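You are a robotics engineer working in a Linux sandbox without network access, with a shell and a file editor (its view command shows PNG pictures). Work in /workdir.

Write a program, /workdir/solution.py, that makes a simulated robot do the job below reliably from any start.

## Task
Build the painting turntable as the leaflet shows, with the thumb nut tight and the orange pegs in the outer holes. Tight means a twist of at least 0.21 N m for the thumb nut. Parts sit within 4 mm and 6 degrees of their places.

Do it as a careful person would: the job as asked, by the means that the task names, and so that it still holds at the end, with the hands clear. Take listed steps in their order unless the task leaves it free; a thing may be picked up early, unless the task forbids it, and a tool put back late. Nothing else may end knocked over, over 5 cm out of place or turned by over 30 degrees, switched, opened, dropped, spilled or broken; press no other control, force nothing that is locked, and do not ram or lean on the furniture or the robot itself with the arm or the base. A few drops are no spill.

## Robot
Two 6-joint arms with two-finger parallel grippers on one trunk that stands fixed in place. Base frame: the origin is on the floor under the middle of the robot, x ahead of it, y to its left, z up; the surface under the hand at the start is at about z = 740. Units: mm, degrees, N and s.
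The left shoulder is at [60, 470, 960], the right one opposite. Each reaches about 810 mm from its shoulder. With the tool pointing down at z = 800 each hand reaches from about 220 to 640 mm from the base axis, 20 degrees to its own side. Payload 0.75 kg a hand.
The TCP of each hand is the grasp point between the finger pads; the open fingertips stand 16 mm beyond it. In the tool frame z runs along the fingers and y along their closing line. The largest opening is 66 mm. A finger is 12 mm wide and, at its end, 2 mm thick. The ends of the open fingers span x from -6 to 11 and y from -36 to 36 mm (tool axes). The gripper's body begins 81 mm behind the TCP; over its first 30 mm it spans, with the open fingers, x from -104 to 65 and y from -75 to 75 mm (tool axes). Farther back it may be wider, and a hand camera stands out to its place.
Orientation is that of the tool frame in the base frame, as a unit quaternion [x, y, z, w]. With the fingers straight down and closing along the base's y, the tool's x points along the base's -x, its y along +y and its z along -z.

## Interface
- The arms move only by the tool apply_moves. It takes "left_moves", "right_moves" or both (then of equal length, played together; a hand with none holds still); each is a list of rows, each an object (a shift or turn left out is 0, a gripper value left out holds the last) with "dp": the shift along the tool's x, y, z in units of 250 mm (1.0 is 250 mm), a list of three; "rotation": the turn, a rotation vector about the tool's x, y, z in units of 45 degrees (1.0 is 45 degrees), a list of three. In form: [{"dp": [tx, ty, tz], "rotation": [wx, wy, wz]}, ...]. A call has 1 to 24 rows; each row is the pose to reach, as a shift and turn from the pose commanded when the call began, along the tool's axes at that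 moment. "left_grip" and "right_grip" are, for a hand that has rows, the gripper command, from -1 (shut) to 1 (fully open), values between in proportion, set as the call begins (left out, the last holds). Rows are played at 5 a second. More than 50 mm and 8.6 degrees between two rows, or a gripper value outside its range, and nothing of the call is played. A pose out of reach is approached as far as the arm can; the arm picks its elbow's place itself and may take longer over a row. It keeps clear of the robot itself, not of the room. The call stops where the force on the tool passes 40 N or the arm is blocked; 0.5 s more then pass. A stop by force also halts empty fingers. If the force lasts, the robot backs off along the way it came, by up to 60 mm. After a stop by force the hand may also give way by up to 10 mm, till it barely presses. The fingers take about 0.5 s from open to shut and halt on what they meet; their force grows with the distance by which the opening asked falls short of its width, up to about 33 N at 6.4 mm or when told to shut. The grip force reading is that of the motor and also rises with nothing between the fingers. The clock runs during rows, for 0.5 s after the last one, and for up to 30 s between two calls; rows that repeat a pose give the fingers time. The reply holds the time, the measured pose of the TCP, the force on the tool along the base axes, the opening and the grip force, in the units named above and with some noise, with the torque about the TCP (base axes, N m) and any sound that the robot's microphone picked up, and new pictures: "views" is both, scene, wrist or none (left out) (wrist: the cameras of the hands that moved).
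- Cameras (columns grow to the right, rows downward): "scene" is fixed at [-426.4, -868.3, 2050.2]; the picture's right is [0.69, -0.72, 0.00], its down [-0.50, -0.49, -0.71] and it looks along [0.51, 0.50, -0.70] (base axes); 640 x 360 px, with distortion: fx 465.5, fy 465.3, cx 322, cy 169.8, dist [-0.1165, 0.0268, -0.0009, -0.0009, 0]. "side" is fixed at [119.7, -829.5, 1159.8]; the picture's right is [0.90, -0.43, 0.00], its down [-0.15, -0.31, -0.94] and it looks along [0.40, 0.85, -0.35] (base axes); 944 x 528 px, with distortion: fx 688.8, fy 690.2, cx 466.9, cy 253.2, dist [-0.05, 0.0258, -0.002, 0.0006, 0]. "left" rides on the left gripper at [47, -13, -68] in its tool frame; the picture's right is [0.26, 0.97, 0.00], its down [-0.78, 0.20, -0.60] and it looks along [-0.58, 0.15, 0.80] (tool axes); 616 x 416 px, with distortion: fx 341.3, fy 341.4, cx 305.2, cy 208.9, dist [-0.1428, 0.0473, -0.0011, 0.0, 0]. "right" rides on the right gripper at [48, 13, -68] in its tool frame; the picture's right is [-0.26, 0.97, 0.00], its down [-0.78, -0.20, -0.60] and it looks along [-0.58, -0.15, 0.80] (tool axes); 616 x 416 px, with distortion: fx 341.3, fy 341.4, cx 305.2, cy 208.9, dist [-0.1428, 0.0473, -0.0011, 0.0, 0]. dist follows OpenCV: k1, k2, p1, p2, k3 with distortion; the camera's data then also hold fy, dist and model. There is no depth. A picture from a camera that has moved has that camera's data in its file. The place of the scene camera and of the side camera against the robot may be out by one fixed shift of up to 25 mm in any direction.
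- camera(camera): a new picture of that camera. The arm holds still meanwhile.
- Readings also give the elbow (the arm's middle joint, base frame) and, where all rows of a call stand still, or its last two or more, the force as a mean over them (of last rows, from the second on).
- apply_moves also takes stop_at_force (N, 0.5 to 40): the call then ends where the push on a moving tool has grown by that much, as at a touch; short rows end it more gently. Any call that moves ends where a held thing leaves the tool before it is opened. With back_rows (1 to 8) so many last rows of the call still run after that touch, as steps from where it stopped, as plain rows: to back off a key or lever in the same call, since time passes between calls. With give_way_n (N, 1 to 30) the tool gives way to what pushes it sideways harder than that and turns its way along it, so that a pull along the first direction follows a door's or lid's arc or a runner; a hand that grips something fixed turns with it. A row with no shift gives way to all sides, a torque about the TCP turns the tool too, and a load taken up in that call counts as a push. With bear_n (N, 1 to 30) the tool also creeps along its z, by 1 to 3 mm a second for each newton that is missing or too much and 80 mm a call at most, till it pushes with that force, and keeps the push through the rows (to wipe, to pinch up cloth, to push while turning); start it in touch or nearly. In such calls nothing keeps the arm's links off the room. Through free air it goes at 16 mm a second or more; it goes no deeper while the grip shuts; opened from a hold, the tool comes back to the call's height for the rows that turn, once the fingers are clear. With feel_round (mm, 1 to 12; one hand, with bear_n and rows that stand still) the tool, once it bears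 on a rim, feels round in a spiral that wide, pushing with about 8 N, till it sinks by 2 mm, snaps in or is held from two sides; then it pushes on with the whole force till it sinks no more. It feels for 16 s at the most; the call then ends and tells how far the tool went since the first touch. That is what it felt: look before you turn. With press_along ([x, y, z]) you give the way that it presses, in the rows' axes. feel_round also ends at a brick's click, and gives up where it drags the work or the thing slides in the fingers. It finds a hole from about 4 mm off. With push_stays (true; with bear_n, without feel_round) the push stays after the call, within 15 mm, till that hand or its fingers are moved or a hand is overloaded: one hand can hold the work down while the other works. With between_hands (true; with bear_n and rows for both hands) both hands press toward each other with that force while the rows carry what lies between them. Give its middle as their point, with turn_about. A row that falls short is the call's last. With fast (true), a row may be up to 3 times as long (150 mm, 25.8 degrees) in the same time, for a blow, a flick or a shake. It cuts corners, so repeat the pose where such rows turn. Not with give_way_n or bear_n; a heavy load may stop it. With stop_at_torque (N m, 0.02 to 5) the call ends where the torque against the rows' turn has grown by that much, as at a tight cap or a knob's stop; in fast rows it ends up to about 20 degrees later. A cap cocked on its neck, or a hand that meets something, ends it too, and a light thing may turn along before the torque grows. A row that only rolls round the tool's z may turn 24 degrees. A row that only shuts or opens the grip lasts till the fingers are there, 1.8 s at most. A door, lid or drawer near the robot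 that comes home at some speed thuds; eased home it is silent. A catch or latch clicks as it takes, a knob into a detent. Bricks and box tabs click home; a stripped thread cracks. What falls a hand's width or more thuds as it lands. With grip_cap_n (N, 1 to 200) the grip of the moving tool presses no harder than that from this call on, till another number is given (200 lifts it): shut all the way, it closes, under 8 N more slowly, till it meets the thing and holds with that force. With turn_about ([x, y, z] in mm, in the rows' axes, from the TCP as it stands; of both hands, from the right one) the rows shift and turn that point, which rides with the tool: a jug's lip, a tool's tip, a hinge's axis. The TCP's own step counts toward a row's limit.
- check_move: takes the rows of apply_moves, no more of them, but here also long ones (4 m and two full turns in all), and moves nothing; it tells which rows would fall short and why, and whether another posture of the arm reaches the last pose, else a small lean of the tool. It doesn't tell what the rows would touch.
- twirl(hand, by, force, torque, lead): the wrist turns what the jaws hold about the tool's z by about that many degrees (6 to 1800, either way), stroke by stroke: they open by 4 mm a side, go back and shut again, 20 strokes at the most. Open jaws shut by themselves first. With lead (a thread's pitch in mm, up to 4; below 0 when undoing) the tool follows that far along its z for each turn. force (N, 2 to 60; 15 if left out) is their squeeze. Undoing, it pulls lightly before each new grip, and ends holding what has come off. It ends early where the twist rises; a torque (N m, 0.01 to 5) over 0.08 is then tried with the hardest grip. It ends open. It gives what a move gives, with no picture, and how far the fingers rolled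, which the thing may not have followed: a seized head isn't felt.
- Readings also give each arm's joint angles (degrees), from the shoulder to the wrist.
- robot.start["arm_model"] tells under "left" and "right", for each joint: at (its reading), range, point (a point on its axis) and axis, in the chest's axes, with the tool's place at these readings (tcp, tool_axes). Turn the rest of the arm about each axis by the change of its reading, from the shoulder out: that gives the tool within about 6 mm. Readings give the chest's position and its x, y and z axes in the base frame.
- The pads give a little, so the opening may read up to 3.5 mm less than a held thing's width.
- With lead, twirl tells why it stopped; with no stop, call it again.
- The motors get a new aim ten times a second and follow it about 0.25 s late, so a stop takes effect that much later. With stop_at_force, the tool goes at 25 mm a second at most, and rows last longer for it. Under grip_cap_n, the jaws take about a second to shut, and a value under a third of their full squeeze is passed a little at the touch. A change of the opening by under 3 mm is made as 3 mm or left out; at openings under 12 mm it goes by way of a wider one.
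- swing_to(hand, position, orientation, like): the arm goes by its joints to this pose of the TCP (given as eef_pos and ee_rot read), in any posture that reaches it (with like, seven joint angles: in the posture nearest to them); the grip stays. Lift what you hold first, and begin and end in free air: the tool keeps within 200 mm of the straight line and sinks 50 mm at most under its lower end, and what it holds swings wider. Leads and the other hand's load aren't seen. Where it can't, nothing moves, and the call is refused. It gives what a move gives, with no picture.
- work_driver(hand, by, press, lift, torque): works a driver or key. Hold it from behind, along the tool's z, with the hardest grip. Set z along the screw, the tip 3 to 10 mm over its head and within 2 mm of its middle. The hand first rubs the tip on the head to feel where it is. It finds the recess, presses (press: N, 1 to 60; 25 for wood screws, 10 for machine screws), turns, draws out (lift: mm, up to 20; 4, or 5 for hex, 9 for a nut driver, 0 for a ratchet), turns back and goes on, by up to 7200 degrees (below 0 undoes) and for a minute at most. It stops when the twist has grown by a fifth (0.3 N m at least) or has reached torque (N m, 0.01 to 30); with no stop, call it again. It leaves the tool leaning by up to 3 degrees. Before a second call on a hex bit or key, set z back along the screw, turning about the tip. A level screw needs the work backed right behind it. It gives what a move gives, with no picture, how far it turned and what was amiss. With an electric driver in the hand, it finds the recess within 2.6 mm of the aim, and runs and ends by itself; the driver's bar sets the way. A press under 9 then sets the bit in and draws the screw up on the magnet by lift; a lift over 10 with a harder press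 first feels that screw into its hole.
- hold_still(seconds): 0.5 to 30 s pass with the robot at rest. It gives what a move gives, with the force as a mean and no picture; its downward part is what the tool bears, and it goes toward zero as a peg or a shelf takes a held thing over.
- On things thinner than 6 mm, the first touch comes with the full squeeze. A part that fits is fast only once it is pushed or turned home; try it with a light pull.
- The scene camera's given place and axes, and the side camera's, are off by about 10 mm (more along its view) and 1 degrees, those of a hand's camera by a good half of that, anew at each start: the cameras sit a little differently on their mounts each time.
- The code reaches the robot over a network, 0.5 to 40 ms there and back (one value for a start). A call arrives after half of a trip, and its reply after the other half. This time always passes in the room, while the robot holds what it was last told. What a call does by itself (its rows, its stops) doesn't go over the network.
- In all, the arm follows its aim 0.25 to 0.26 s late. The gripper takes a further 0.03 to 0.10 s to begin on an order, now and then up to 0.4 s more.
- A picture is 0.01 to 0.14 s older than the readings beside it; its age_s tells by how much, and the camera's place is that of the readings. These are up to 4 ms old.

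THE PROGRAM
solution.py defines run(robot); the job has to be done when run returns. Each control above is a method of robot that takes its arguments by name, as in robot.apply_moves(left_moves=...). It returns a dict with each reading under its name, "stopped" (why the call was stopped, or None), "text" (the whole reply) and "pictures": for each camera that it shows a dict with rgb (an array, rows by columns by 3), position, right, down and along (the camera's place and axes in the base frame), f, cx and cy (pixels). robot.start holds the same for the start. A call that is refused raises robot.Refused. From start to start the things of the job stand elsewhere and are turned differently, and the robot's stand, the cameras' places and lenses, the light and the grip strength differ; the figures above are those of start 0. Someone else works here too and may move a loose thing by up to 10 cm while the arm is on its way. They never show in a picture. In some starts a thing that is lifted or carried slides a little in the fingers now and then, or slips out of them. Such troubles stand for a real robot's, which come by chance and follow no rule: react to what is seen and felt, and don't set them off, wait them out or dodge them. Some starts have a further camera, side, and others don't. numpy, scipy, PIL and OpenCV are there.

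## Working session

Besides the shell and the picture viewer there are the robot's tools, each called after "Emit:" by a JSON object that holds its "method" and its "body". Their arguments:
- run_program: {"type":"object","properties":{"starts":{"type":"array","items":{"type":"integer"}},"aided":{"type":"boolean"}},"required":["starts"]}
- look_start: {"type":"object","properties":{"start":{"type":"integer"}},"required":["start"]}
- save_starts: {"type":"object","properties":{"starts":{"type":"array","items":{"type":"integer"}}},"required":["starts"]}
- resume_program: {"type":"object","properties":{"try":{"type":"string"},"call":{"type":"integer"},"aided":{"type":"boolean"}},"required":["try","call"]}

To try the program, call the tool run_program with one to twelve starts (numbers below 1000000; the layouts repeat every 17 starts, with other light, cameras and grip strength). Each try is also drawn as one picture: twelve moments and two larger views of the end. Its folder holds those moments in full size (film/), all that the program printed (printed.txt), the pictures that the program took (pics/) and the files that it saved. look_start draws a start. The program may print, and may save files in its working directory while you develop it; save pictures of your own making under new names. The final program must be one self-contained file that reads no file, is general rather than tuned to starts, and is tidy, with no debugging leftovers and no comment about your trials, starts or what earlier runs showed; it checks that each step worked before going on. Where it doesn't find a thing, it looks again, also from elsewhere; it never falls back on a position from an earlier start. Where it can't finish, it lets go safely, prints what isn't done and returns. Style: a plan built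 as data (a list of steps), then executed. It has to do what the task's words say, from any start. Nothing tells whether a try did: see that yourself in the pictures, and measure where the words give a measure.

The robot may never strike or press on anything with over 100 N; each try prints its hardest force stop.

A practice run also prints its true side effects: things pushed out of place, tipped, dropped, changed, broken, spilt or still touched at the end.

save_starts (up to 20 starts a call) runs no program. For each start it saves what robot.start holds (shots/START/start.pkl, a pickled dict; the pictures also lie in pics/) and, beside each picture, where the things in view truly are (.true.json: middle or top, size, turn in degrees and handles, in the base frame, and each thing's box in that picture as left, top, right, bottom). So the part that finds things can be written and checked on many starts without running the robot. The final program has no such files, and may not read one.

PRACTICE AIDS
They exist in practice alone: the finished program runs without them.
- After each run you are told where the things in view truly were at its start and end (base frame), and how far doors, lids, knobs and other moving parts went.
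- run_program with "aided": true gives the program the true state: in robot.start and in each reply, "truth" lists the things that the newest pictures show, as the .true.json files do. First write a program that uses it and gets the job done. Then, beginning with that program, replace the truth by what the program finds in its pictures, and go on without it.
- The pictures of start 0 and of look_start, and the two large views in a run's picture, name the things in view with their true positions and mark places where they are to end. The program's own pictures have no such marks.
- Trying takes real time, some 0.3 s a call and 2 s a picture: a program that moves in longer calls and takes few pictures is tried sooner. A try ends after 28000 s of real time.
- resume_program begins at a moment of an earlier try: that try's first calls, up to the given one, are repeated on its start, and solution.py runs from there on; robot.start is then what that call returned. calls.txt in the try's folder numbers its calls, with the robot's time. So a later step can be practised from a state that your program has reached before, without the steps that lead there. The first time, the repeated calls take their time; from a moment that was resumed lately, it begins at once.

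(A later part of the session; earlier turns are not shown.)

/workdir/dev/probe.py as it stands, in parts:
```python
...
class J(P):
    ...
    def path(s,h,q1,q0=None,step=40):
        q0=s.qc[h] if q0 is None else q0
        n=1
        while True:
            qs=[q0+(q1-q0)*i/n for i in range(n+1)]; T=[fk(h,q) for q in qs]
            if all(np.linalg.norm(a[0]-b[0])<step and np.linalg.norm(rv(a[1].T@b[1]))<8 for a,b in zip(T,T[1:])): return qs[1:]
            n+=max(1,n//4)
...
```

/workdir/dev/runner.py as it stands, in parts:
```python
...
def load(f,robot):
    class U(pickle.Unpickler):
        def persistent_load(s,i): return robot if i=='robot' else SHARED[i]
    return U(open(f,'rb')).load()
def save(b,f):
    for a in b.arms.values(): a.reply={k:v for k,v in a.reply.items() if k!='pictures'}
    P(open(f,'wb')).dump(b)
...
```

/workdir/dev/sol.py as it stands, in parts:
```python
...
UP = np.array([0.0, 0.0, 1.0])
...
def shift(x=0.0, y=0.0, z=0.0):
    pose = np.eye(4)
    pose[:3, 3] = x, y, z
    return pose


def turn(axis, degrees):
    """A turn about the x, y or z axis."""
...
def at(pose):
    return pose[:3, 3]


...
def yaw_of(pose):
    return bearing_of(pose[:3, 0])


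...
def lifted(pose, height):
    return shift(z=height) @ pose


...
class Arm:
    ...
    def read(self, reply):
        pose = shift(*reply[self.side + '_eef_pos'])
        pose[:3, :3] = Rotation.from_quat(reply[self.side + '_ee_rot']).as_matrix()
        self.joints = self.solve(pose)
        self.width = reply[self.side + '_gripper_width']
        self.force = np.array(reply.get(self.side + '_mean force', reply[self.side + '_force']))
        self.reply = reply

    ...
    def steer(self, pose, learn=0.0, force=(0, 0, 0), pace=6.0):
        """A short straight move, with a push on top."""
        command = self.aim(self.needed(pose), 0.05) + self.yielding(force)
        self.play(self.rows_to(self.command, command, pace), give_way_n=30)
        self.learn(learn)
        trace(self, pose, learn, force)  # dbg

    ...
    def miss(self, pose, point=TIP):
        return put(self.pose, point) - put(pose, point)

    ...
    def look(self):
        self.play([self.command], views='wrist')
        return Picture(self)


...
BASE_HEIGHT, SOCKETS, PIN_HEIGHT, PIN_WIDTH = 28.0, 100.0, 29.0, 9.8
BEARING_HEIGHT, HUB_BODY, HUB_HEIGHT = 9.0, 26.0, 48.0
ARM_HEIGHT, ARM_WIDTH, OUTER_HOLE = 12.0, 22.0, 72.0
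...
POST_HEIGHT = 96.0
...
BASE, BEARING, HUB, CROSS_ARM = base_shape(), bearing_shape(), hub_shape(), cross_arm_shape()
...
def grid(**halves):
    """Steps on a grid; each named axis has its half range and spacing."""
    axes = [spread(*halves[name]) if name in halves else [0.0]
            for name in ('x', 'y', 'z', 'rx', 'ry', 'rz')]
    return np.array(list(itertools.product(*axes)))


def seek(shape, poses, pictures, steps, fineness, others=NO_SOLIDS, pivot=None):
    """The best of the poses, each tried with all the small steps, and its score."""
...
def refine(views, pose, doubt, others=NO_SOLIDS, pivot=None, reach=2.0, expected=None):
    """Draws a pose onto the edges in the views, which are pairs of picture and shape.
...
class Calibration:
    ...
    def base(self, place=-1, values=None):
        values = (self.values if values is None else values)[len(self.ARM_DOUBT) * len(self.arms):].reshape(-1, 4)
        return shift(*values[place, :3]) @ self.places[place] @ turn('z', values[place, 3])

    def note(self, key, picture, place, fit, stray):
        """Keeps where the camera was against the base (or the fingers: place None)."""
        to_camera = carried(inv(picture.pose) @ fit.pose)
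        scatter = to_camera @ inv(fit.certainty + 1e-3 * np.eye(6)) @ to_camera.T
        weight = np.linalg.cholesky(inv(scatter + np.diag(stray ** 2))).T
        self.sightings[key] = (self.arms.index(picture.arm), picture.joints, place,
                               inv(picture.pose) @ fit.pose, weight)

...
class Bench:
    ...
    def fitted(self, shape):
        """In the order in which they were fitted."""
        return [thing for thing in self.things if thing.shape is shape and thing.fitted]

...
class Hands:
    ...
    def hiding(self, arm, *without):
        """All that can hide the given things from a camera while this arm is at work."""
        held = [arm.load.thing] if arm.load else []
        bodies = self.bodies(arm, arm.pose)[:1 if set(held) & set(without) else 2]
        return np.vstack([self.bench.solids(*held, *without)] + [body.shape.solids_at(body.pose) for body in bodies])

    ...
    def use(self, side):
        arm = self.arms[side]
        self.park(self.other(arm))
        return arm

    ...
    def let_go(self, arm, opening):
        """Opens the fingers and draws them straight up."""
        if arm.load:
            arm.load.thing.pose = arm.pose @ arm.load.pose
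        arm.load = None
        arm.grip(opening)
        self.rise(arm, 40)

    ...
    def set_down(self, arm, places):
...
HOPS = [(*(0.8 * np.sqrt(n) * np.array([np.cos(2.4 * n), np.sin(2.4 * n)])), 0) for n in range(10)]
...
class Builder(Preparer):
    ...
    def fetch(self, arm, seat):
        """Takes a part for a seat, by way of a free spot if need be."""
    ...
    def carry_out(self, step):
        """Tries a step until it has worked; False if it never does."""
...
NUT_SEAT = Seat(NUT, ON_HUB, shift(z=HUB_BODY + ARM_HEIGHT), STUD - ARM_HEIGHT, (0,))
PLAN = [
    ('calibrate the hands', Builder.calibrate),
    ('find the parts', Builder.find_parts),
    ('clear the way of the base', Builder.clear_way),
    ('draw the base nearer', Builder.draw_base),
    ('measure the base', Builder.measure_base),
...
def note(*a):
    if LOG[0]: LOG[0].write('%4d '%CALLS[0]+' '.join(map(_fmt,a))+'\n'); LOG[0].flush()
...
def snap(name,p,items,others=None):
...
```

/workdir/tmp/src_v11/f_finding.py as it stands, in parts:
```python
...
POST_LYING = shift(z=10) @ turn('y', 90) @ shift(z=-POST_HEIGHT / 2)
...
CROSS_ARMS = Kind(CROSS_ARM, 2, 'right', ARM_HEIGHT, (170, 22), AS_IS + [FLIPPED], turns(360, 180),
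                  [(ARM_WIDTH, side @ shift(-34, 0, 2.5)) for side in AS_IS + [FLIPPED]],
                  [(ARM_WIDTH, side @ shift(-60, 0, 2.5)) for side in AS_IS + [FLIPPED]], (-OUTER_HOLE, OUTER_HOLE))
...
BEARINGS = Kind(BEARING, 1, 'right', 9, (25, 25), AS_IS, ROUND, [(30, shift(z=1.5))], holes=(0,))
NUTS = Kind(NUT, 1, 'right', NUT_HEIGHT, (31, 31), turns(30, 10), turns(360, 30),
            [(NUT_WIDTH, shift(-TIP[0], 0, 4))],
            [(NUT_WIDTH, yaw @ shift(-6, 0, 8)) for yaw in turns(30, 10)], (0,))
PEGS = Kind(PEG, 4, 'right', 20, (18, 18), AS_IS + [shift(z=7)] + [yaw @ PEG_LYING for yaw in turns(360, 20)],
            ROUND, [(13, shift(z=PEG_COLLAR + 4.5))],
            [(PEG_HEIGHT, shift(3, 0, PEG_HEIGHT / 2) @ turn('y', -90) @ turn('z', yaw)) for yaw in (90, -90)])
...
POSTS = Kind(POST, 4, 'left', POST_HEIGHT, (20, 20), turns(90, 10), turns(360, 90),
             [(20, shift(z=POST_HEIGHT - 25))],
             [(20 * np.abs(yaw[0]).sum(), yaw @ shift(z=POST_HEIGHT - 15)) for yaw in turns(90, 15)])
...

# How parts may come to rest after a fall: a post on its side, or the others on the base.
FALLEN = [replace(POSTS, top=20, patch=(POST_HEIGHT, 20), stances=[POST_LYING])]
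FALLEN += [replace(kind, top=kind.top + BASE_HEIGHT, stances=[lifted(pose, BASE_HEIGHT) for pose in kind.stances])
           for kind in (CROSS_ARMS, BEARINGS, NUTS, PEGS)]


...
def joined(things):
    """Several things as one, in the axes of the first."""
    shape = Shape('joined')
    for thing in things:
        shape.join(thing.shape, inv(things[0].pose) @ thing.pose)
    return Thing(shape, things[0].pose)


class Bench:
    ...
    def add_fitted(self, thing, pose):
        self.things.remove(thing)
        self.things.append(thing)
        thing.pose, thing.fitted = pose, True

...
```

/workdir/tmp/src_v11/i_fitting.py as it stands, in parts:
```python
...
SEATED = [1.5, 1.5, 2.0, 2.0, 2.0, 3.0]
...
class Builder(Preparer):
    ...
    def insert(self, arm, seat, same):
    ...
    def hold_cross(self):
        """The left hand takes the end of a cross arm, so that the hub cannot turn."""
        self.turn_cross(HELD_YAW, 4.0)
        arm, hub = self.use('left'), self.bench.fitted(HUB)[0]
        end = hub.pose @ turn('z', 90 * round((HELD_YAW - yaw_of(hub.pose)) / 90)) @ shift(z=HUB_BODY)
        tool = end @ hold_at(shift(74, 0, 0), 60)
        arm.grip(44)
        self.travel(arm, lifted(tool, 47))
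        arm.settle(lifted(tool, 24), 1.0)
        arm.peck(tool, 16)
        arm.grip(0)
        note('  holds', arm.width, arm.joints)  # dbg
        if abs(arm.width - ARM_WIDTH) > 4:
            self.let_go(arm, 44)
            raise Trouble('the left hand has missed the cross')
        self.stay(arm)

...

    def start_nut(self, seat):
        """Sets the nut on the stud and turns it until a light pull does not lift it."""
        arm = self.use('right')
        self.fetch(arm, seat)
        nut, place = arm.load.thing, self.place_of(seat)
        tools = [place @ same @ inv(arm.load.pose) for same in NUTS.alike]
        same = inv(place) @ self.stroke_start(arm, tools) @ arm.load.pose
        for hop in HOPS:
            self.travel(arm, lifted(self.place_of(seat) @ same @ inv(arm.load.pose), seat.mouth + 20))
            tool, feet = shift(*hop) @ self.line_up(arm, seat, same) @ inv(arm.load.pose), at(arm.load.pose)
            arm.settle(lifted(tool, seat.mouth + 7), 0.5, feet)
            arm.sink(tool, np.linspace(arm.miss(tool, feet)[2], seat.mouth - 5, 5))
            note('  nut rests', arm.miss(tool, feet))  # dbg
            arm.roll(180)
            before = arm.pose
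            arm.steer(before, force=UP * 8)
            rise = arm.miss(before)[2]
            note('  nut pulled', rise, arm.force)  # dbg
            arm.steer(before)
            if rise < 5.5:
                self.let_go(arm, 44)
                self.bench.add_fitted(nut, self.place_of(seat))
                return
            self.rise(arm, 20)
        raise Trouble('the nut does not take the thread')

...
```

View /workdir/tmp/ends.png

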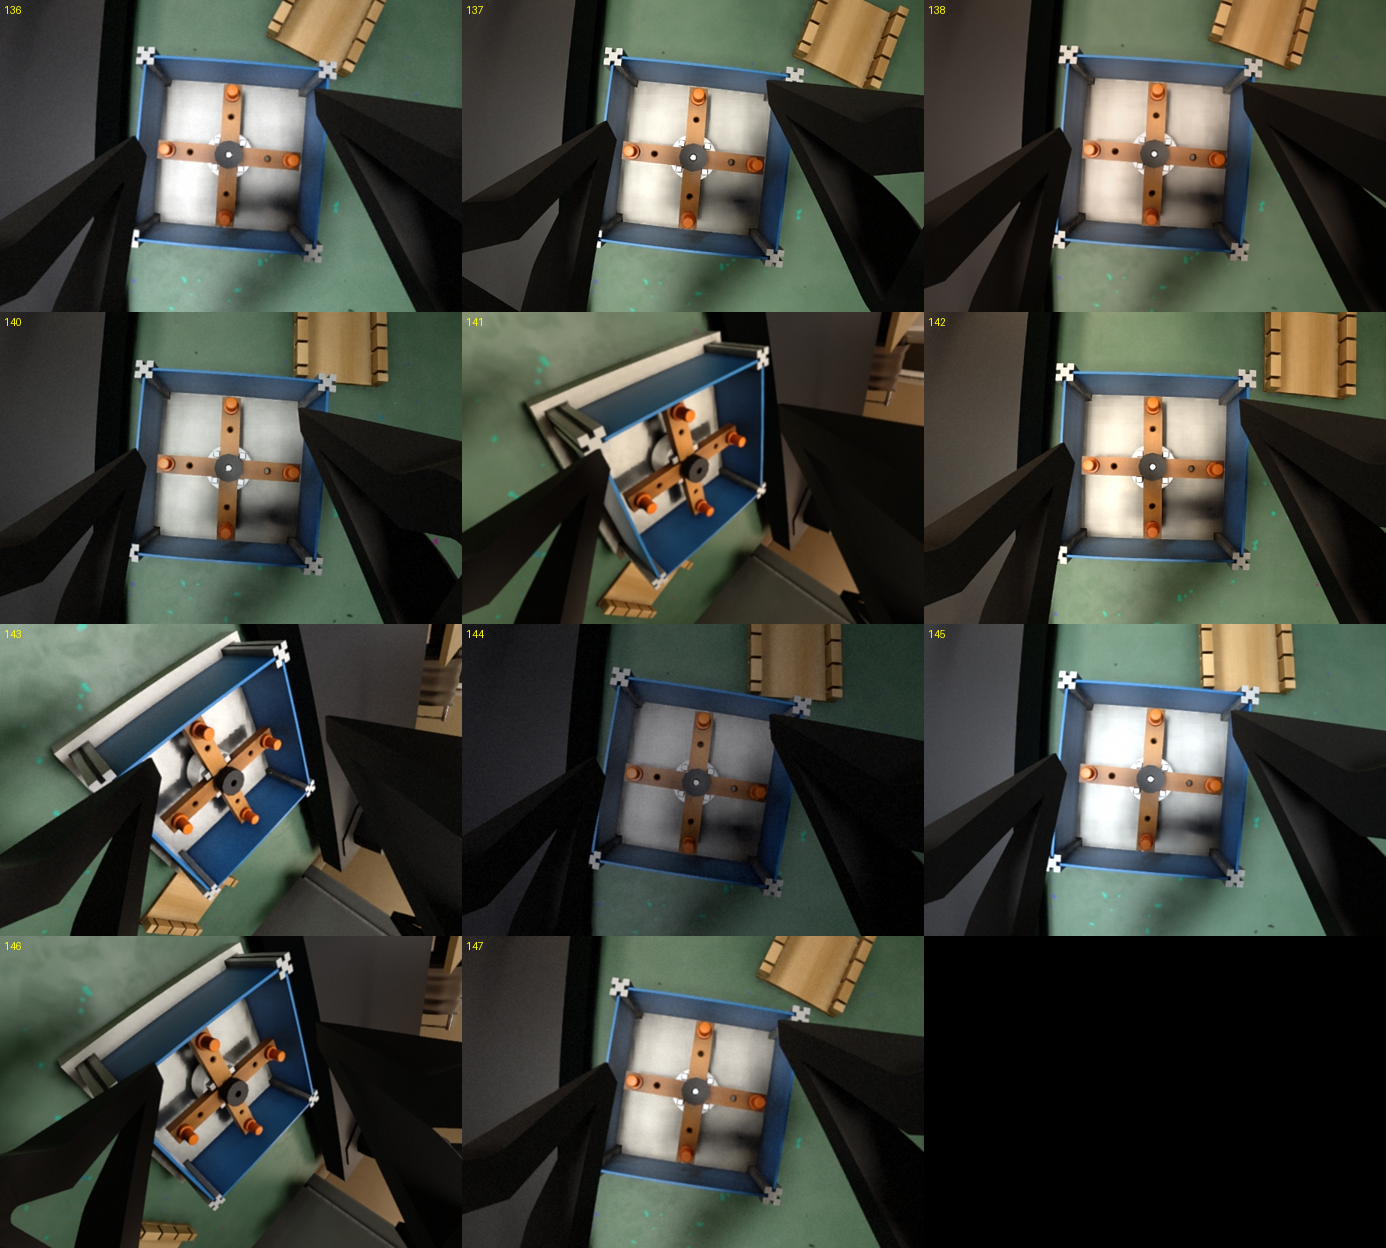

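```bash
cd /workdir && cat tmp/ed.py | head -20; sed -n 315,346p src/i_fitting.py; python3 - <<'E'
import sys; sys.path.insert(0,'/workdir/tmp')
def sub(p,a,b):
    s=open(p).read(); assert s.count(a)==1,(p,a,s.count(a)); open(p,'w').write(s.replace(a,b))
I='/workdir/src/i_fitting.py'; F='/workdir/src/f_finding.py'
s=open(I).read()
a=s.index("            before = arm.pose\n            arm.steer(before, force=UP * 8)")
b=s.index("                self.let_go(arm, 44)\n                self.bench.add_fitted(nut")
s=s[:a]+"            if self.nut_holds(arm):\n"+s[b:]
s=s.replace('''    def start_nut(self, seat):''','''    def depth_of_cross(self, arm):
        """How far below the tool the cross is seen."""
        turning = self.bench.turning()
        cross, picture, others = joined(turning), arm.look(), self.hiding(arm, *turning)
        pose, _ = seek(cross.shape, [lifted(cross.pose, height) for height in range(-3, 10, 3)], [picture],
                       grid(x=(3, 1), y=(3, 1), z=(1, 1), rz=(2, 1)), 1.0, others)
        fit = refine([(picture, cross.shape)], pose, SEATED, others, reach=1.5)
        note('    cross', fit, 'known', cross.pose)  # dbg
        snap('cross depth', picture, [(cross.shape, fit.pose)], others)  # dbg
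        return at(arm.pose)[2] - at(fit.pose)[2]

    def nut_holds(self, arm):
        """Pulls at the nut, harder by steps; a loose one rises and leaves the cross behind."""
        depth, before = self.depth_of_cross(arm), arm.pose
        for pull in (6, 9, 12):
            arm.steer(before, force=UP * pull)
            rise = arm.miss(before)[2]
            note('    pull', pull, rise, arm.force)  # dbg
            if rise > 5:
                break
        gap = self.depth_of_cross(arm) - depth
        note('  nut pulled', rise, 'gap', gap)  # dbg
        arm.steer(before)
        return min(rise, gap) < 2.5

    def start_nut(self, seat):''')
open(I,'w').write(s)
sub(F,'''# How parts may come to rest after a fall: a post on its side, or the others on the base.
FALLEN = [replace(POSTS, top=20, patch=(POST_HEIGHT, 20), stances=[POST_LYING])]
FALLEN += [replace(kind, top=kind.top + BASE_HEIGHT, stances=[lifted(pose, BASE_HEIGHT) for pose in kind.stances])
           for kind in (CROSS_ARMS, BEARINGS, NUTS, PEGS)]
''','''# How parts may come to rest after a fall: a post on its side, the others on the base or on the cross.
LEDGES = [(BASE_HEIGHT, (CROSS_ARMS, BEARINGS, NUTS, PEGS)),
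          (BASE_HEIGHT + BEARING_HEIGHT + HUB_BODY + ARM_HEIGHT, (NUTS, PEGS))]
FALLEN = [replace(POSTS, top=20, patch=(POST_HEIGHT, 20), stances=[POST_LYING])]
FALLEN += [replace(kind, top=kind.top + height, stances=[lifted(pose, height) for pose in kind.stances])
           for height, kinds in LEDGES for kind in kinds]
''')
E
python3 build.py; sed -n 315,372p src/i_fitting.py; ls runs/066_*/state_10_* ; cat tmp/drop.py | head -40
```

```text
A,B,C,D,E,F,G,H,I=['/workdir/src/'+n+'.py' for n in 'a_geometry b_arm c_shapes d_picture e_calibration f_finding g_handling h_building i_fitting'.split()]
J='/workdir/src/j_plan.py'
def sub(p,a,b,n=1):
    s=open(p).read(); assert s.count(a)>=1,(p,a); assert n==0 or s.count(a)==1,('many',p,a); open(p,'w').write(s.replace(a,b))
def cut(p,a,z,new):
    s=open(p).read(); i=s.index(a); j=s.index(z,i+1) if z else len(s); open(p,'w').write(s[:i]+new+s[j:])
            change = self.offset_of([bar], picture, others, bar.pose, doubt=SWINGING)
            bar.pose = axis @ turn('z', yaw_of(change)) @ inv(axis) @ bar.pose

    def stroke_start(self, arm, tools):
        """Of these poses, the one from which the wrist has half a turn clear of the left hand."""
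        return min(tools, key=lambda tool: abs(arm.joints_for(tool, slack=200)[5] + 125))

    def start_nut(self, seat):
        """Sets the nut on the stud and turns it until a light pull does not lift it."""
        arm = self.use('right')
        self.fetch(arm, seat)
        nut, place = arm.load.thing, self.place_of(seat)
        tools = [place @ same @ inv(arm.load.pose) for same in NUTS.alike]
        same = inv(place) @ self.stroke_start(arm, tools) @ arm.load.pose
        for hop in HOPS:
            self.travel(arm, lifted(self.place_of(seat) @ same @ inv(arm.load.pose), seat.mouth + 20))
            tool, feet = shift(*hop) @ self.line_up(arm, seat, same) @ inv(arm.load.pose), at(arm.load.pose)
            arm.settle(lifted(tool, seat.mouth + 7), 0.5, feet)
            arm.sink(tool, np.linspace(arm.miss(tool, feet)[2], seat.mouth - 5, 5))
            note('  nut rests', arm.miss(tool, feet))  # dbg
            arm.roll(180)
            before = arm.pose
            arm.steer(before, force=UP * 8)
            rise = arm.miss(before)[2]
            note('  nut pulled', rise, arm.force)  # dbg
            arm.steer(before)
            if rise < 5.5:
                self.let_go(arm, 44)
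                self.bench.add_fitted(nut, self.place_of(seat))
                return
            self.rise(arm, 20)
        raise Trouble('the nut does not take the thread')
            change = self.offset_of([bar], picture, others, bar.pose, doubt=SWINGING)
            bar.pose = axis @ turn('z', yaw_of(change)) @ inv(axis) @ bar.pose

    def stroke_start(self, arm, tools):
        """Of these poses, the one from which the wrist has half a turn clear of the left hand."""
        return min(tools, key=lambda tool: abs(arm.joints_for(tool, slack=200)[5] + 125))

    def depth_of_cross(self, arm):
        """How far below the tool the cross is seen."""
        turning = self.bench.turning()
        cross, picture, others = joined(turning), arm.look(), self.hiding(arm, *turning)
        pose, _ = seek(cross.shape, [lifted(cross.pose, height) for height in range(-3, 10, 3)], [picture],
                       grid(x=(3, 1), y=(3, 1), z=(1, 1), rz=(2, 1)), 1.0, others)
        fit = refine([(picture, cross.shape)], pose, SEATED, others, reach=1.5)
        note('    cross', fit, 'known', cross.pose)  # dbg
        snap('cross depth', picture, [(cross.shape, fit.pose)], others)  # dbg
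        return at(arm.pose)[2] - at(fit.pose)[2]

    def nut_holds(self, arm):
        """Pulls at the nut, harder by steps; a loose one rises and leaves the cross behind."""
        depth, before = self.depth_of_cross(arm), arm.pose
        for pull in (6, 9, 12):
            arm.steer(before, force=UP * pull)
            rise = arm.miss(before)[2]
            note('    pull', pull, rise, arm.force)  # dbg
            if rise > 5:
                break
        gap = self.depth_of_cross(arm) - depth
        note('  nut pulled', rise, 'gap', gap)  # dbg
        arm.steer(before)
        return min(rise, gap) < 2.5

    def start_nut(self, seat):
        """Sets the nut on the stud and turns it until a light pull does not lift it."""
        arm = self.use('right')
        self.fetch(arm, seat)
        nut, place = arm.load.thing, self.place_of(seat)
        tools = [place @ same @ inv(arm.load.pose) for same in NUTS.alike]
        same = inv(place) @ self.stroke_start(arm, tools) @ arm.load.pose
        for hop in HOPS:
            self.travel(arm, lifted(self.place_of(seat) @ same @ inv(arm.load.pose), seat.mouth + 20))
            tool, feet = shift(*hop) @ self.line_up(arm, seat, same) @ inv(arm.load.pose), at(arm.load.pose)
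            arm.settle(lifted(tool, seat.mouth + 7), 0.5, feet)
            arm.sink(tool, np.linspace(arm.miss(tool, feet)[2], seat.mouth - 5, 5))
            note('  nut rests', arm.miss(tool, feet))  # dbg
            arm.roll(180)
            if self.nut_holds(arm):
                self.let_go(arm, 44)
                self.bench.add_fitted(nut, self.place_of(seat))
                return
            self.rise(arm, 20)
        raise Trouble('the nut does not take the thread')

    def straddle(self, arm, tool):
        """Brings the open fingers round the nut, clear of the cross; returns the wrist's own friction."""
        arm.grip(44)
        self.travel(arm, lifted(tool, 22))
        for _ in range(10):
runs/066_start105/state_10_334.pkl
runs/066_start106/state_10_374.pkl
runs/066_start107/state_10_389.pkl
runs/066_start108/state_10_323.pkl
runs/066_start109/state_10_346.pkl
runs/066_start111/state_10_360.pkl
runs/066_start112/state_10_400.pkl
runs/066_start115/state_10_327.pkl
runs/066_start116/state_10_352.pkl
runs/066_start117/state_10_329.pkl
runs/066_start118/state_10_516.pkl
runs/066_start126/state_10_386.pkl
# dev only: emulate a slip-out during the carry, then let the plan recover
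import json,traceback
cfg=json.load(open('/workdir/dev/cfg.json'))
real=Builder.insert
pending={}
def insert(self,arm,seat,same):
    if pending:
        up,along=pending.pop('how')
        goal=self.place_of(seat)
        d=unit((at(goal)-at(arm.pose))*(1,1,0))
        pose=shift(*(d*along+UP*up))@arm.pose
        if up or along: self.travel(arm,pose)
        note('DROP at',arm.pose@arm.load.pose)
        arm.grip(arm.width+6); arm.grip(0)
        raise Trouble('emulated slip')
    real(self,arm,seat,same)
Builder.insert=insert
for step,how in cfg['drops']:
    if how: pending['how']=how
    note('=== step',step,PLAN[step][0])
    if not b.carry_out(PLAN[step]): print('failed in',step); b.stand_clear(); break
    save(b,'state_%d_%d.pkl'%(step+1,CALLS[0]))
```

```bash
cd /workdir && cat > tmp/nut2.py <<'E'
# dev only: leave the nut on the cross, then start it with some forced misses
import sol,json
cfg=json.load(open('/workdir/dev/cfg.json'))
arm=b.use('right')
if cfg.get('oncross'):
    b.fetch(arm,NUT_SEAT)
    nut=arm.load.thing
    bar=b.bench.fitted(CROSS_ARM)[0]; hub=b.bench.fitted(HUB)[0]
    spot=hub.pose@turn('z',90*round((cfg['oncross'][0]-yaw_of(hub.pose))/90))@shift(cfg['oncross'][1],0,HUB_BODY+ARM_HEIGHT)
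    b.set_down(arm,[spot@s for s in NUTS.alike])
    note('LEFT AT',nut.pose)
    b.bench.things.remove(nut)
sol.HOPS[:0]=[tuple(h) for h in cfg['hops']]
note('=== step',10)
print(b.carry_out(PLAN[10]))
save(b,'state_11_%d.pkl'%CALLS[0])
E
cat > solution.py <<'E'
import sys; sys.path.insert(0,'/workdir/dev')
from runner import run
E
echo '{"state":"/workdir/runs/066_start117/state_10_329.pkl","script":"/workdir/tmp/nut2.py","oncross":[194,28],"hops":[[3.5,0,0],[0,3.5,0],[-3.5,0,0]]}' > dev/cfg.json
```

```text
(no output)
```

Emit:
{"method": "resume_program", "body": {"try": "066_start117", "call": 329}}

```text
start 117: the program ran to its end; ended at 914 s after 70 calls; force stops 0; side effects: spin arm is still touched; picture: runs/072_start117/film.png
truly, at the start (base frame, mm): 
truly, at the end (base frame, mm): ball bearing middle [334.0, 48.0, 772.0], turned -7.0 degrees; turntable hub middle [334.0, 48.0, 801.0], turned -77.0 degrees; cross arm middle [335.0, 47.0, 809.0], turned 103.0 degrees; cross arm middle [335.0, 48.0, 809.0], turned 13.0 degrees; canvas peg middle [532.0, -317.0, 756.0], turned 149.0 degrees; grooved post middle [457.0, 379.0, 788.0], turned -91.0 degrees; splash panel middle [528.0, 331.0, 788.0], turned 3.0 degrees; canvas peg middle [567.0, -375.0, 763.0], turned -90.0 degrees; grooved post middle [526.0, 419.0, 788.0], turned -90.0 degrees; splash panel middle [530.0, 295.0, 788.0], turned 3.0 degrees; canvas peg middle [612.0, -374.0, 763.0], turned -90.0 degrees; grooved post middle [726.0, 353.0, 788.0], turned -97.0 degrees; splash panel middle [532.0, 260.0, 788.0], turned 3.0 degrees; canvas peg middle [685.0, -135.0, 756.0], turned -56.0 degrees; grooved post middle [793.0, 262.0, 788.0], turned -128.0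 degrees; splash panel middle [534.0, 224.0, 788.0], turned 3.0 degrees
Trouble in the step "start the thumb nut": no thumb nut is at hand
Trouble in the step "start the thumb nut": there is no way to take the thumb nut
Trouble in the step "start the thumb nut": there is no way to take the thumb nut
Trouble in the step "start the thumb nut": there is no way to take the thumb nut
Trouble in the step "start the thumb nut": there is no way to take the thumb nut
False
```

```bash
cd /workdir; grep -v "^  File\|^    [a-z~^]" runs/072_start117/log.txt | cut -c1-170 | tail -n 60; grep -n "def move_aside" -A10 src/h_building.py; grep -n "def free_places" -A45 src/h_building.py
```

```text
 360   shut 29.70 32.80 error [-0.32  0.21  0.   -0.31  0.01  0.23]
 361       . r z767.4 e [-0.   0.4 -0.6] r [-0.  -0.  -0.1] dq [ 0.07  0.11 -0.05 -0.04 -0.07  0.23] tr [ 0.1 -1.1  0.7  0.7  0.5 -0.7] F [ 4.  3. -5.] hold 
 362       . r z783.4 e [-1.5 -0.3 -1. ] r [-0.3  0.3 -0.3] dq [ 0.13  0.13  0.03 -0.1   0.2   0.48] tr [ 0.  -1.1  0.1  0.8  0.3 -0.9] F [ 1. -1. -4.]  
 363       . r z799.4 e [-1.1  0.4 -0.9] r [-0.1 -0.3 -0.1] dq [ 0.32 -0.06  0.36 -0.46 -0.48  0.76] tr [-0.2 -1.  -0.2  1.2  0.9 -1.4] F [ 0. -1. -4.]  
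 364   load thumb nut [(372.1 -250.3 779.5 y120.4 l0.9) m0.77 s0.68 t0.79] change [-0.36  0.02 -0.07  0.04 -0.45  0.03] or 0.77 [-0.3  0.  -0.1  0.  -0.4  0. ] width 29.7
 364   travel right 3 2.30 12.80
 365   lag right [ 1.7  1.5 -3.8]
 366       . r z841.7 e [ 1.7 -2.2 -4.4] r [-1.  -0.4  0.6] dq [ 0.04  0.7  -0.5  -0.78  0.5  -0.36] tr [ 0.  -0.3  1.   1.6 -0.2 -0.5] F [1. 1. 3.]  
 367       . r z841.7 e [ 0.1  0.3 -0.4] r [-0.3 -0.1 -0.1] dq [ 0.08  0.39 -0.68 -0.21  0.52  0.26] tr [-0.1 -0.6  1.7  1.8 -0.6 -0.8] F [1. 1. 2.]  
 368       . r z832.7 e [-0.1 -0.   1.8] r [ 0.  -0.  -0.1] dq [ 0.02 -0.2   0.04 -0.01  0.1   0.12] tr [-0.1 -0.3  1.3  1.7 -0.5 -0.8] F [0. 1. 6.] hold 
 370       . r z839.7 e [-0.8 -0.9 -4.4] r [-0.2  0.1 -0. ] dq [ 0.04  0.22  0.44 -0.03 -0.4   0.06] tr [-0.1 -2.1  0.5  1.7  0.2 -0.7] F [ 3.  7. -2.] hold 
 371       . r z855.7 e [-1.6 -1.5 -7. ] r [-0.4  0.2 -0.1] dq [ 0.08  0.22  0.94  0.   -0.75  0.14] tr [-0.1 -2.1 -0.1  1.7  0.5 -0.8] F [ 0.  1. -3.]  
 372       . r z871.7 e [-1.6 -0.6 -4.8] r [-0.4  0.2 -0. ] dq [ 0.12  0.29  0.38 -0.01 -0.26  0.14] tr [-0.2 -2.2  0.2  1.7  0.3 -0.8] F [ 1.  2. -4.]  
 373   see thumb nut [(305.2 40.5 814.7 y102.3 l0.0) m0.85 s1.00 t0.99] moved [-0.2  0.3 -0.3]
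 373 LEFT AT (305.2 40.5 814.7 y102.3 l0.0)
 373 === step 10
 373 TROUBLE start the thumb nut no thumb nut is at hand Traceback (most recent call last):
sol.Trouble: no thumb nut is at hand

 374       . r z867.3 e [ 0.4  0.4 -0.1] r [ 0.1 -0.2  0.2] dq [ 0.04 -0.08  0.16 -0.14 -0.3  -0.18] tr [-0.3 -1.2  0.6  1.8  0.3 -0.7] F [3. 8. 1.] hold 
 376       . r z875.6 e [-0.5 -1.3 -3.5] r [-0.2  0.1  0.2] dq [-0.    0.    0.67 -0.03 -0.41 -0.21] tr [-0.2 -2.  -0.2  1.6  0.5 -0.6] F [ 2.  1. -3.] hold 
 376   travel right 1 5.00 25.00
 377   lag right [-1.   0.7 -2. ]
 378   travel right 1 5.00 25.00
 379   lag right [-1.9  0.4  3.2]
 380   travel right 1 5.00 25.00
 381   lag right [-3.5  1.4  0.8]
 382   travel right 1 5.00 25.00
 383   lag right [-3.7  1.9  0.2]
 384   travel right 1 5.00 25.00
 385   lag right [-1.2  1.8 -0.8]
 386   travel right 1 5.00 25.00
 387   lag right [-1.9  3.2  1.8]
 388   travel right 1 5.00 25.00
 389   lag right [-2.7  2.3  0.2]
 390   find thumb nut [(327.0 157.0 740.0 y71.1 l0.0) m0.00 s0.00 t0.00]
 390   find thumb nut [(327.0 157.0 740.0 y71.1 l0.0) m0.00 s0.00 t0.00]
 390   find thumb nut [(330.1 145.0 768.0 y84.1 l0.0) m0.62 s0.51 t0.65]
 390 TROUBLE start the thumb nut there is no way to take the thumb nut Traceback (most recent call last):
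           ~~~~~~~~~^^^^^^^^^^^^
sol.Trouble: there is no way to take the thumb nut

 391       . r z1015.5 e [-4.3  1.3  2.2] r [ 1.  -0.5 -0.1] dq [ 0.02 -1.12  1.68  1.44 -1.09 -0.97] tr [-0.2 -0.2 -0.9  0.2  1.1  0.1] F [6. 2. 1.] hold 
 393       . r z1025.5 e [-4.3  1.3 10.2] r [ 1.3 -1.5 -0.1] dq [ 0.02 -1.89  1.56  1.53 -1.21 -1.  ] tr [-0.2 -0.1 -1.1  0.   1.3  0.3] F [7. 2. 1.] hold 
 393 TROUBLE start the thumb nut there is no way to take the thumb nut Traceback (most recent call last):
           ~~~~~~~~~^^^^^^^^^^^^
sol.Trouble: there is no way to take the thumb nut

 394       . r z1035.3 e [-5.2  1.5  2.4] r [ 1.  -0.7  0.1] dq [ 0.05 -1.27  1.89  1.71 -1.17 -1.4 ] tr [-0.3 -0.  -1.1 -0.1  1.2  0.6] F [7. 2. 1.] hold 
 396       . r z1045.3 e [-6.2  1.6 10.3] r [ 1.5 -1.4 -0.1] dq [ 0.06 -2.1   1.84  1.88 -1.18 -1.15] tr [-0.3  0.1 -1.3 -0.3  1.3  0.4] F [6. 0. 0.] hold 
 396 TROUBLE start the thumb nut there is no way to take the thumb nut Traceback (most recent call last):
           ~~~~~~~~~^^^^^^^^^^^^
sol.Trouble: there is no way to take the thumb nut

 397       . r z1055.2 e [-5.9  2.1  2.9] r [ 1.1 -0.4  0.2] dq [ 0.12 -1.21  1.59  1.62 -0.69 -1.04] tr [-0.3 -0.1 -0.8  0.   0.7  0.2] F [6. 2. 1.] hold 
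 399       . r z1065.8 e [-6.3  1.3 10.5] r [ 1.3 -1.4 -0.1] dq [ 0.16 -2.06  1.56  1.42 -1.04 -0.84] tr [-0.4  0.  -1.1  0.2  1.1  0.1] F [5. 2. 2.] hold 
 399 TROUBLE start the thumb nut there is no way to take the thumb nut Traceback (most recent call last):
           ~~~~~~~~~^^^^^^^^^^^^
sol.Trouble: there is no way to take the thumb nut

183:    def move_aside(self, arm, thing, places):
184-        """Brings a part to one of the places; one that cannot be gripped only comes nearer."""
185-        usual = TILTS if abs(thing.pose[2, 2]) > 0.5 else LYING_TILTS
186-        for tilts, grips in ((usual, thing.kind.grips), (TILTS, thing.kind.far_grips)):
187-            if grips and self.choose_grasp(arm, thing, places, tilts, HOVER, grips):
188-                self.take(arm, thing, places, tilts, HOVER, grips)
189-                return self.set_down(arm, places)
190-        return self.rake(arm, thing)
191-
192-    def clear_way(self):
193-        way = self.plan_way()
137:    def free_places(self, arm, thing):
138-        """Poses for a thing, resting as it does, on a free spot near the arm or in a free slot of the rack."""
139-        if thing.shape is PANEL:
140-            taken = [at(panel.pose) for panel in self.bench.loose(PANEL) if panel is not thing]
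141-            return [slot @ same for slot in self.slots for same in PANELS.alike
142-                    if all(norm(at(slot) - point) > 20 for point in taken)]
143-        drop = TABLE - put(thing.pose, thing.shape.skin)[:, 2].min()
144-        resting = turn('z', -yaw_of(thing.pose)) @ shift(*-thing.middle[:2], drop) @ thing.pose
145-        spots = [shift(x, arm.sign * y) for x in range(270, 500, 25) for y in range(175, 480, 25)]
146-        around = block_shape('', (-45, 45), (-45, 45), (0, 30), 15.0)
147-
148-        def worth(spot):
149-            gap = self.bench.clearance(around, lifted(spot, TABLE), (thing,))
150-            return gap - norm(at(spot)[:2] - (380, arm.sign * 250)) / 30
151-        spot = max(spots, key=worth)
152-        return [spot @ yaw @ resting for yaw in ROUND]
153-
154-    def rake(self, arm, thing):
155-        """Draws a flat part a little nearer, with the shut fingertips in one of its holes."""
156-        top, best = put(thing.pose, thing.shape.skin)[:, 2].max(), (np.inf, None)
157-        for hole, swing, tilt in itertools.product(thing.kind.holes, spread(40, 10), range(20, 57, 4)):
158-            point = np.r_[put(thing.pose, (hole, 0, 0))[:2], top]
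159-            outward = shift(*point) @ turn('z', bearing_of(point - arm.shoulder) + swing)
160-            ends = [hold_at(outward @ shift(-distance), -tilt) for distance in (0, RAKE)]
161-            grasps = [self.rate(arm, tool, 0, (thing,)) for tool in ends]
162-            if all(grasps):
163-                gap = self.bench.clearance(thing.shape, ends[1] @ inv(ends[0]) @ thing.pose, (thing,))
164-                best = min(best, (sum(grasp.cost for grasp in grasps) - gap / 5, ends), key=lambda entry: entry[0])
165-        if best[1] is None:
166-            raise Trouble('there is no way to take the %s' % thing.shape.name)
167-        start, end = best[1]
168-        note('  rake', thing.pose, start, end, best[0])  # dbg
169-        hold = inv(thing.pose) @ start
170-        arm.grip(WIDEST)
171-        if not self.see_again(thing, [self.look_from(arm, lifted(start, HOVER))], 10):
172-            self.lose(thing)
173-        arm.grip(0)
174-        arm.settle(lifted(thing.pose @ hold, 10), 1.0)
175-        arm.peck(lifted(thing.pose @ hold, -2), 4)
176-        for share in np.linspace(0, 1, 7):
177-            arm.steer(lifted(between(thing.pose @ hold, end, share), -2), force=-2 * UP)
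178-        self.rise(arm, 40)
179-        arm.grip(WIDEST)
180-        self.bench.things.remove(thing)
181-        self.survey(arm)
182-
```

```bash
cd /workdir && grep -n "def finger_pieces" -A55 src/c_shapes.py; grep -n "def cover" -A4 src/d_picture.py; grep -n "\.colour\b" src/*.py | cut -c1-150
```

```text
266:def finger_pieces(width, side):
267-    """The corners of the convex pieces of one finger, in the tool's axes."""
268-    sections = [((-1.7, 8.3), (-0.2, 1.3), 15.8), ((-9.2, 12.7), (1.8, 10.4), -5),
269-                ((-20.2, 18.8), (4.5, 23.5), -34), ((-29.2, 28.8), (6, 30), -50),
270-                ((-22, 22), (6, 30), -76)]
271-    slices = [cuboid(xs, side * (np.array(ys) + width / 2), [z]) for xs, ys, z in sections]
272-    return [np.r_[a, b] for a, b in zip(slices, slices[1:])]
273-
274-
275-def fingertips_shape(width):
276-    shape = Shape('fingertips', spacing=1.2)
277-    for side in (-1, 1):
278-        outline = np.array([(-12.6, 2.9, -14.8), (-1.6, -0.2, 16), (8.3, -0.2, 16),
279-                            (8.3, 1.2, 16), (12.5, 10.3, -4.8)])
280-        outline[:, 1] = side * (outline[:, 1] + width / 2)
281-        for a, b, weight in zip(outline, outline[1:], (0.3, 2.0, 0.0, 0.6)):
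282-            shape.line(a, b, weight)
283-    return shape
284-
285-
286-@lru_cache(None)
287-def hand_shape(width):
288-    """The fingers, the rail, both camera housings and the wrist."""
289-    shape = Shape('hand', spacing=7.0)
290-    pieces = finger_pieces(width, -1) + finger_pieces(width, 1)
291-    pieces += [cuboid((-24, 24), (-77, 77), (-100, -76)), cuboid((20, 65), (-24, 24), (-95, -72)),
292-               cuboid((-118, -40), (-26, 26), (-140, -97)), cuboid((-40, 40), (-40, 40), (-230, -100))]
293-    for corners in pieces:
294-        shape.body(corners)
295-        for i, j in itertools.combinations(range(8), 2):
296-            if i ^ j in (1, 2, 4):
297-                shape.line(corners[i], corners[j])
298-    return shape
299-
300-
301-BASE, BEARING, HUB, CROSS_ARM = base_shape(), bearing_shape(), hub_shape(), cross_arm_shape()
302-NUT, PEG, STRIP, POST, PANEL = nut_shape(), peg_shape(), strip_shape(), post_shape(), panel_shape()
303-NOTCH, LEAFLET = notch_shape(), leaflet_shape()
304-RACK = block_shape('rack', (-72, 72), (-73, 73), (0, RACK_FLOOR + SLOT_DEPTH), 12.0)
305-STAND = block_shape('robot stand', (-300, 178), (-700, 700), (0, 98), 500.0)
306-NO_SOLIDS = np.zeros((0, MOST_FACES, 4))
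31:def cover(mask, pixels):
32-    """Clears the convex patch of a mask that these pixels span."""
33-    cv2.fillConvexPoly(mask, cv2.convexHull(np.clip(pixels, -9999, 9999).round().astype(np.int32)), 0)
34-
35-
src/c_shapes.py:33:        self.name, self.colour, self.spacing = name, colour, spacing
src/d_picture.py:214:                spots += sample(picture.colour(shape.colour),
src/d_picture.py:254:    tints = [sample(s.picture.colour(s.shape.colour), s.picture.project(put(pose, s.spots))[None])[0]
src/f_finding.py:162:            if thing.shape.colour == kind.shape.colour and thing.shape is not kind.shape:
src/f_finding.py:167:        total = total + sharpness * sample(picture.colour(kind.shape.colour), pixels)
```

```bash
cd /workdir && sed -i "s/shape = Shape('hand', spacing=7.0)/shape = Shape('hand', 'black', 7.0)/" src/c_shapes.py && python3 build.py && cat > dev/cfg.json <<'E'
{"state":"/workdir/runs/066_start117/state_10_329.pkl","do":["b.arms['left'].station.shape.colour='black'"],"script":"/workdir/tmp/nut2.py","oncross":[194,28],"hops":[[3.5,0,0],[0,3.5,0],[-3.5,0,0]]}
E
```

```text
(no output)
```

Emit:
{"method": "resume_program", "body": {"try": "066_start117", "call": 329}}

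```text
start 117: the program ran to its end; ended at 1073 s after 181 calls; force stops 0; side effects: spin arm is still touched; picture: runs/073_start117/film.png
truly, at the start (base frame, mm): 
truly, at the end (base frame, mm): turntable hub middle [334.0, 48.0, 801.0], turned -79.0 degrees; cross arm middle [334.0, 47.0, 810.0], turned 103.0 degrees; cross arm middle [334.0, 48.0, 810.0], turned 11.0 degrees; canvas peg middle [532.0, -317.0, 756.0], turned 149.0 degrees; grooved post middle [457.0, 379.0, 788.0], turned -91.0 degrees; splash panel middle [528.0, 331.0, 788.0], turned 3.0 degrees; canvas peg middle [567.0, -375.0, 763.0], turned -90.0 degrees; grooved post middle [526.0, 419.0, 788.0], turned -90.0 degrees; splash panel middle [530.0, 295.0, 788.0], turned 3.0 degrees; canvas peg middle [612.0, -374.0, 763.0], turned -90.0 degrees; grooved post middle [726.0, 353.0, 788.0], turned -97.0 degrees; splash panel middle [532.0, 260.0, 788.0], turned 3.0 degrees; canvas peg middle [685.0, -135.0, 756.0], turned -56.0 degrees; grooved post middle [793.0, 262.0, 788.0], turned -128.0 degrees; splash panel middle [534.0, 224.0, 788.0], turned 3.0 degrees; thumb nut middle [334.0, 48.0, 830.0], turned 117.0 degrees
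Trouble in the step "start the thumb nut": no thumb nut is at hand
True
```

```bash
cd /workdir; grep -v "^  File\|^    [a-z~^]\|      \. \|travel\| lag " runs/073_start117/log.txt | cut -c1-170 | tail -n 60
```

```text
 422   find thumb nut [(319.3 55.9 768.0 y91.1 l0.0) m0.38 s0.37 t0.24]
 422   find thumb nut [(306.6 52.6 768.0 y77.7 l0.0) m0.20 s0.60 t0.16]
 422   find thumb nut [(336.5 168.0 768.0 y95.3 l0.0) m0.26 s0.78 t0.31]
 422   find thumb nut [(326.6 88.5 768.0 y66.9 l0.0) m0.25 s0.44 t0.36]
 422   find thumb nut [(304.5 41.1 815.0 y71.1 l0.0) m0.79 s1.00 t0.48]
 422   grasp thumb nut (304.5 41.1 815.0 y71.1 l0.0) tool (304.5 41.1 834.8 y-168.9 l180.0) cost 13.85 opening 53
 425   see thumb nut [(305.4 40.8 814.6 y72.8 l0.0) m0.79 s1.00 t1.00] moved [ 1.  -0.3 -0.4]
 428   see thumb nut [(305.3 40.9 814.9 y73.1 l0.0) m0.77 s1.00 t0.99] moved [-0.1  0.2  0.3]
 431   shut 29.70 33.40 error [ 0.63  0.32  0.    0.02  0.06 -0.14]
 435   load thumb nut [(304.6 39.5 849.1 y72.7 l0.7) m0.73 s0.66 t1.00] change [-0.63  0.04 -0.9   0.03 -0.98  0.03] or 0.73 [-0.7  0.  -0.9  0.  -1.1  0. ] width 29.70
 437   host right base [(332.2 46.8 767.8 y-6.2 l0.0) m0.98 s0.17 t1.00] change [-0.51  0.26 -0.22 -0.01 -0.02  0.05]
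 437   cross [(333.6 46.1 776.6 y102.7 l0.4) m0.83 s0.62 t1.00] spin -0.46
 437   host right hub [(333.6 46.2 776.7 y102.7 l0.3) m0.83 s0.62 t1.00] change [ 0.91 -0.15 -0.34 -0.26 -0.04  0.03]
 437   load thumb nut [(333.2 47.1 847.0 y-107.1 l0.6) m0.81 s0.66 t1.00] change [ 0.09 -0.   -0.12  0.02  0.36  0.  ] or 0.81 [ 0.1 -0.  -0.1  0.   0.4  0. ] width 29.70
 440   nut rests [0.51 0.42 9.86]
 442     cross [(334.6 46.5 776.4 y102.6 l0.4) m0.83 s0.65 t1.00] known (332.7 46.5 777.0 y102.7 l0.0)
 443     pull 6 6.82 [ 7.1 12.4 -0.5]
 444     cross [(334.2 46.4 776.4 y102.6 l0.5) m0.85 s0.62 t1.00] known (332.7 46.5 777.0 y102.7 l0.0)
 444   nut pulled 6.82 gap 6.97
 449   host right base [(332.0 46.7 767.6 y-6.2 l0.1) m0.98 s0.17 t1.00] change [-0.67  0.2  -0.37  0.01  0.05  0.05]
 449   cross [(333.4 46.4 776.5 y102.6 l0.2) m0.82 s0.61 t1.00] spin -0.07
 449   host right hub [(333.4 46.4 776.6 y102.6 l0.1) m0.80 s0.61 t1.00] change [ 0.82 -0.04 -0.42 -0.09  0.08  0.03]
 449   load thumb nut [(332.2 45.7 841.3 y-107.3 l0.3) m0.82 s0.66 t1.00] change [ 0.08  0.   -0.11  0.01  0.05 -0.  ] or 0.82 [ 0.1  0.  -0.1  0.   0.1 -0. ] width 29.70
 456   nut rests [0.48 1.01 9.95]
 458     cross [(334.2 46.7 776.3 y102.5 l0.6) m0.84 s0.62 t1.00] known (332.7 46.5 777.0 y102.6 l0.0)
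 459     pull 6 4.05 [ 4.5  7.3 -2.5]
 460     pull 9 9.51 [ 0.1  0.6 -3.8]
 461     cross [(334.5 46.4 776.7 y102.5 l0.7) m0.85 s0.63 t1.00] known (332.7 46.5 777.0 y102.6 l0.0)
 461   nut pulled 9.51 gap 9.70
 466   host right base [(332.2 46.7 767.8 y-6.3 l0.0) m0.98 s0.16 t1.00] change [-0.42  0.19 -0.18 -0.02  0.01 -0.02]
 466   cross [(333.3 46.4 776.9 y102.5 l0.1) m0.81 s0.62 t1.00] spin -0.09
 466   host right hub [(333.3 46.4 776.9 y102.5 l0.1) m0.81 s0.61 t1.00] change [ 0.68 -0.1  -0.12 -0.04  0.06 -0.02]
 466   load thumb nut [(331.5 45.7 838.8 y-107.8 l0.4) m0.82 s0.66 t1.00] change [ 0.02 -0.   -0.01 -0.02  0.08 -0.01] or 0.82 [-0.1 -0.   0.2 -0.  -0.1  0. ] width 29.70
 469   nut rests [-0.04  0.37  9.55]
 471     cross [(333.8 46.3 776.6 y102.5 l0.5) m0.83 s0.60 t1.00] known (332.7 46.5 777.0 y102.5 l0.0)
 472     pull 6 3.95 [ 6.3 10.9 -0.5]
 473     pull 9 6.24 [ 1.1  1.9 -2.7]
 474     cross [(334.2 46.1 776.5 y102.4 l0.7) m0.84 s0.61 t1.00] known (332.7 46.5 777.0 y102.5 l0.0)
 474   nut pulled 6.24 gap 6.69
 479   host right base [(331.6 46.5 767.7 y-6.3 l0.0) m0.98 s0.17 t1.00] change [-1.01 -0.   -0.26  0.    0.03 -0.03]
 479   cross [(333.0 46.0 776.5 y102.5 l0.4) m0.82 s0.67 t1.00] spin 0.06
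 479   host right hub [(333.1 46.1 776.8 y102.5 l0.2) m0.79 s0.64 t1.00] change [ 0.52 -0.29 -0.22 -0.13  0.11 -0.1 ]
 479   load thumb nut [(329.2 47.3 845.2 y-107.3 l0.4) m0.80 s0.66 t1.00] change [-0.07  0.02  0.07 -0.04 -0.06  0.03] or 0.81 [-0.2 -0.   0.3 -0.  -0.3  0. ] width 29.70
 486   nut rests [0.91 1.29 9.66]
 488     cross [(334.1 46.6 776.4 y102.5 l0.5) m0.80 s0.64 t1.00] known (332.7 46.5 777.0 y102.6 l0.0)
 489     pull 6 4.16 [ 4.5  8.4 -1.9]
 490     pull 9 7.62 [ 0.5  2.1 -3.4]
 491     cross [(334.3 46.5 776.7 y102.5 l0.6) m0.83 s0.62 t1.00] known (332.7 46.5 777.0 y102.6 l0.0)
 491   nut pulled 7.62 gap 7.78
 496   host right base [(332.4 46.5 767.8 y-6.3 l0.0) m0.93 s0.17 t1.00] change [-0.28 -0.04 -0.21 -0.02 -0.04 -0.04]
 496   cross [(333.6 46.1 776.9 y102.4 l0.1) m0.83 s0.62 t1.00] spin -0.09
 496   host right hub [(333.6 46.1 776.9 y102.4 l0.1) m0.82 s0.62 t1.00] change [ 0.97 -0.36 -0.12 -0.07  0.03 -0.05]
 496   load thumb nut [(332.2 46.0 845.4 y-107.7 l0.3) m0.81 s0.66 t1.00] change [-0.01 -0.01  0.04 -0.05 -0.05  0.03] or 0.81 [-0. -0.  0. -0. -0.  0.] width 29.70
 499   nut rests [-0.13 -0.05  7.33]
 501     cross [(334.2 46.5 776.6 y102.2 l1.0) m0.68 s0.63 t1.00] known (332.7 46.5 777.0 y102.5 l0.0)
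 502     pull 6 0.31 [ 4.5  8.9 -4.8]
 503     pull 9 0.41 [ 5.8  9.5 -7.2]
 504     pull 12 0.81 [ -0.7  -1.1 -10.2]
 505     cross [(334.1 46.2 777.9 y102.4 l1.1) m0.64 s0.62 t1.00] known (332.7 46.5 777.0 y102.5 l0.0)
 505   nut pulled 0.81 gap -0.20
```

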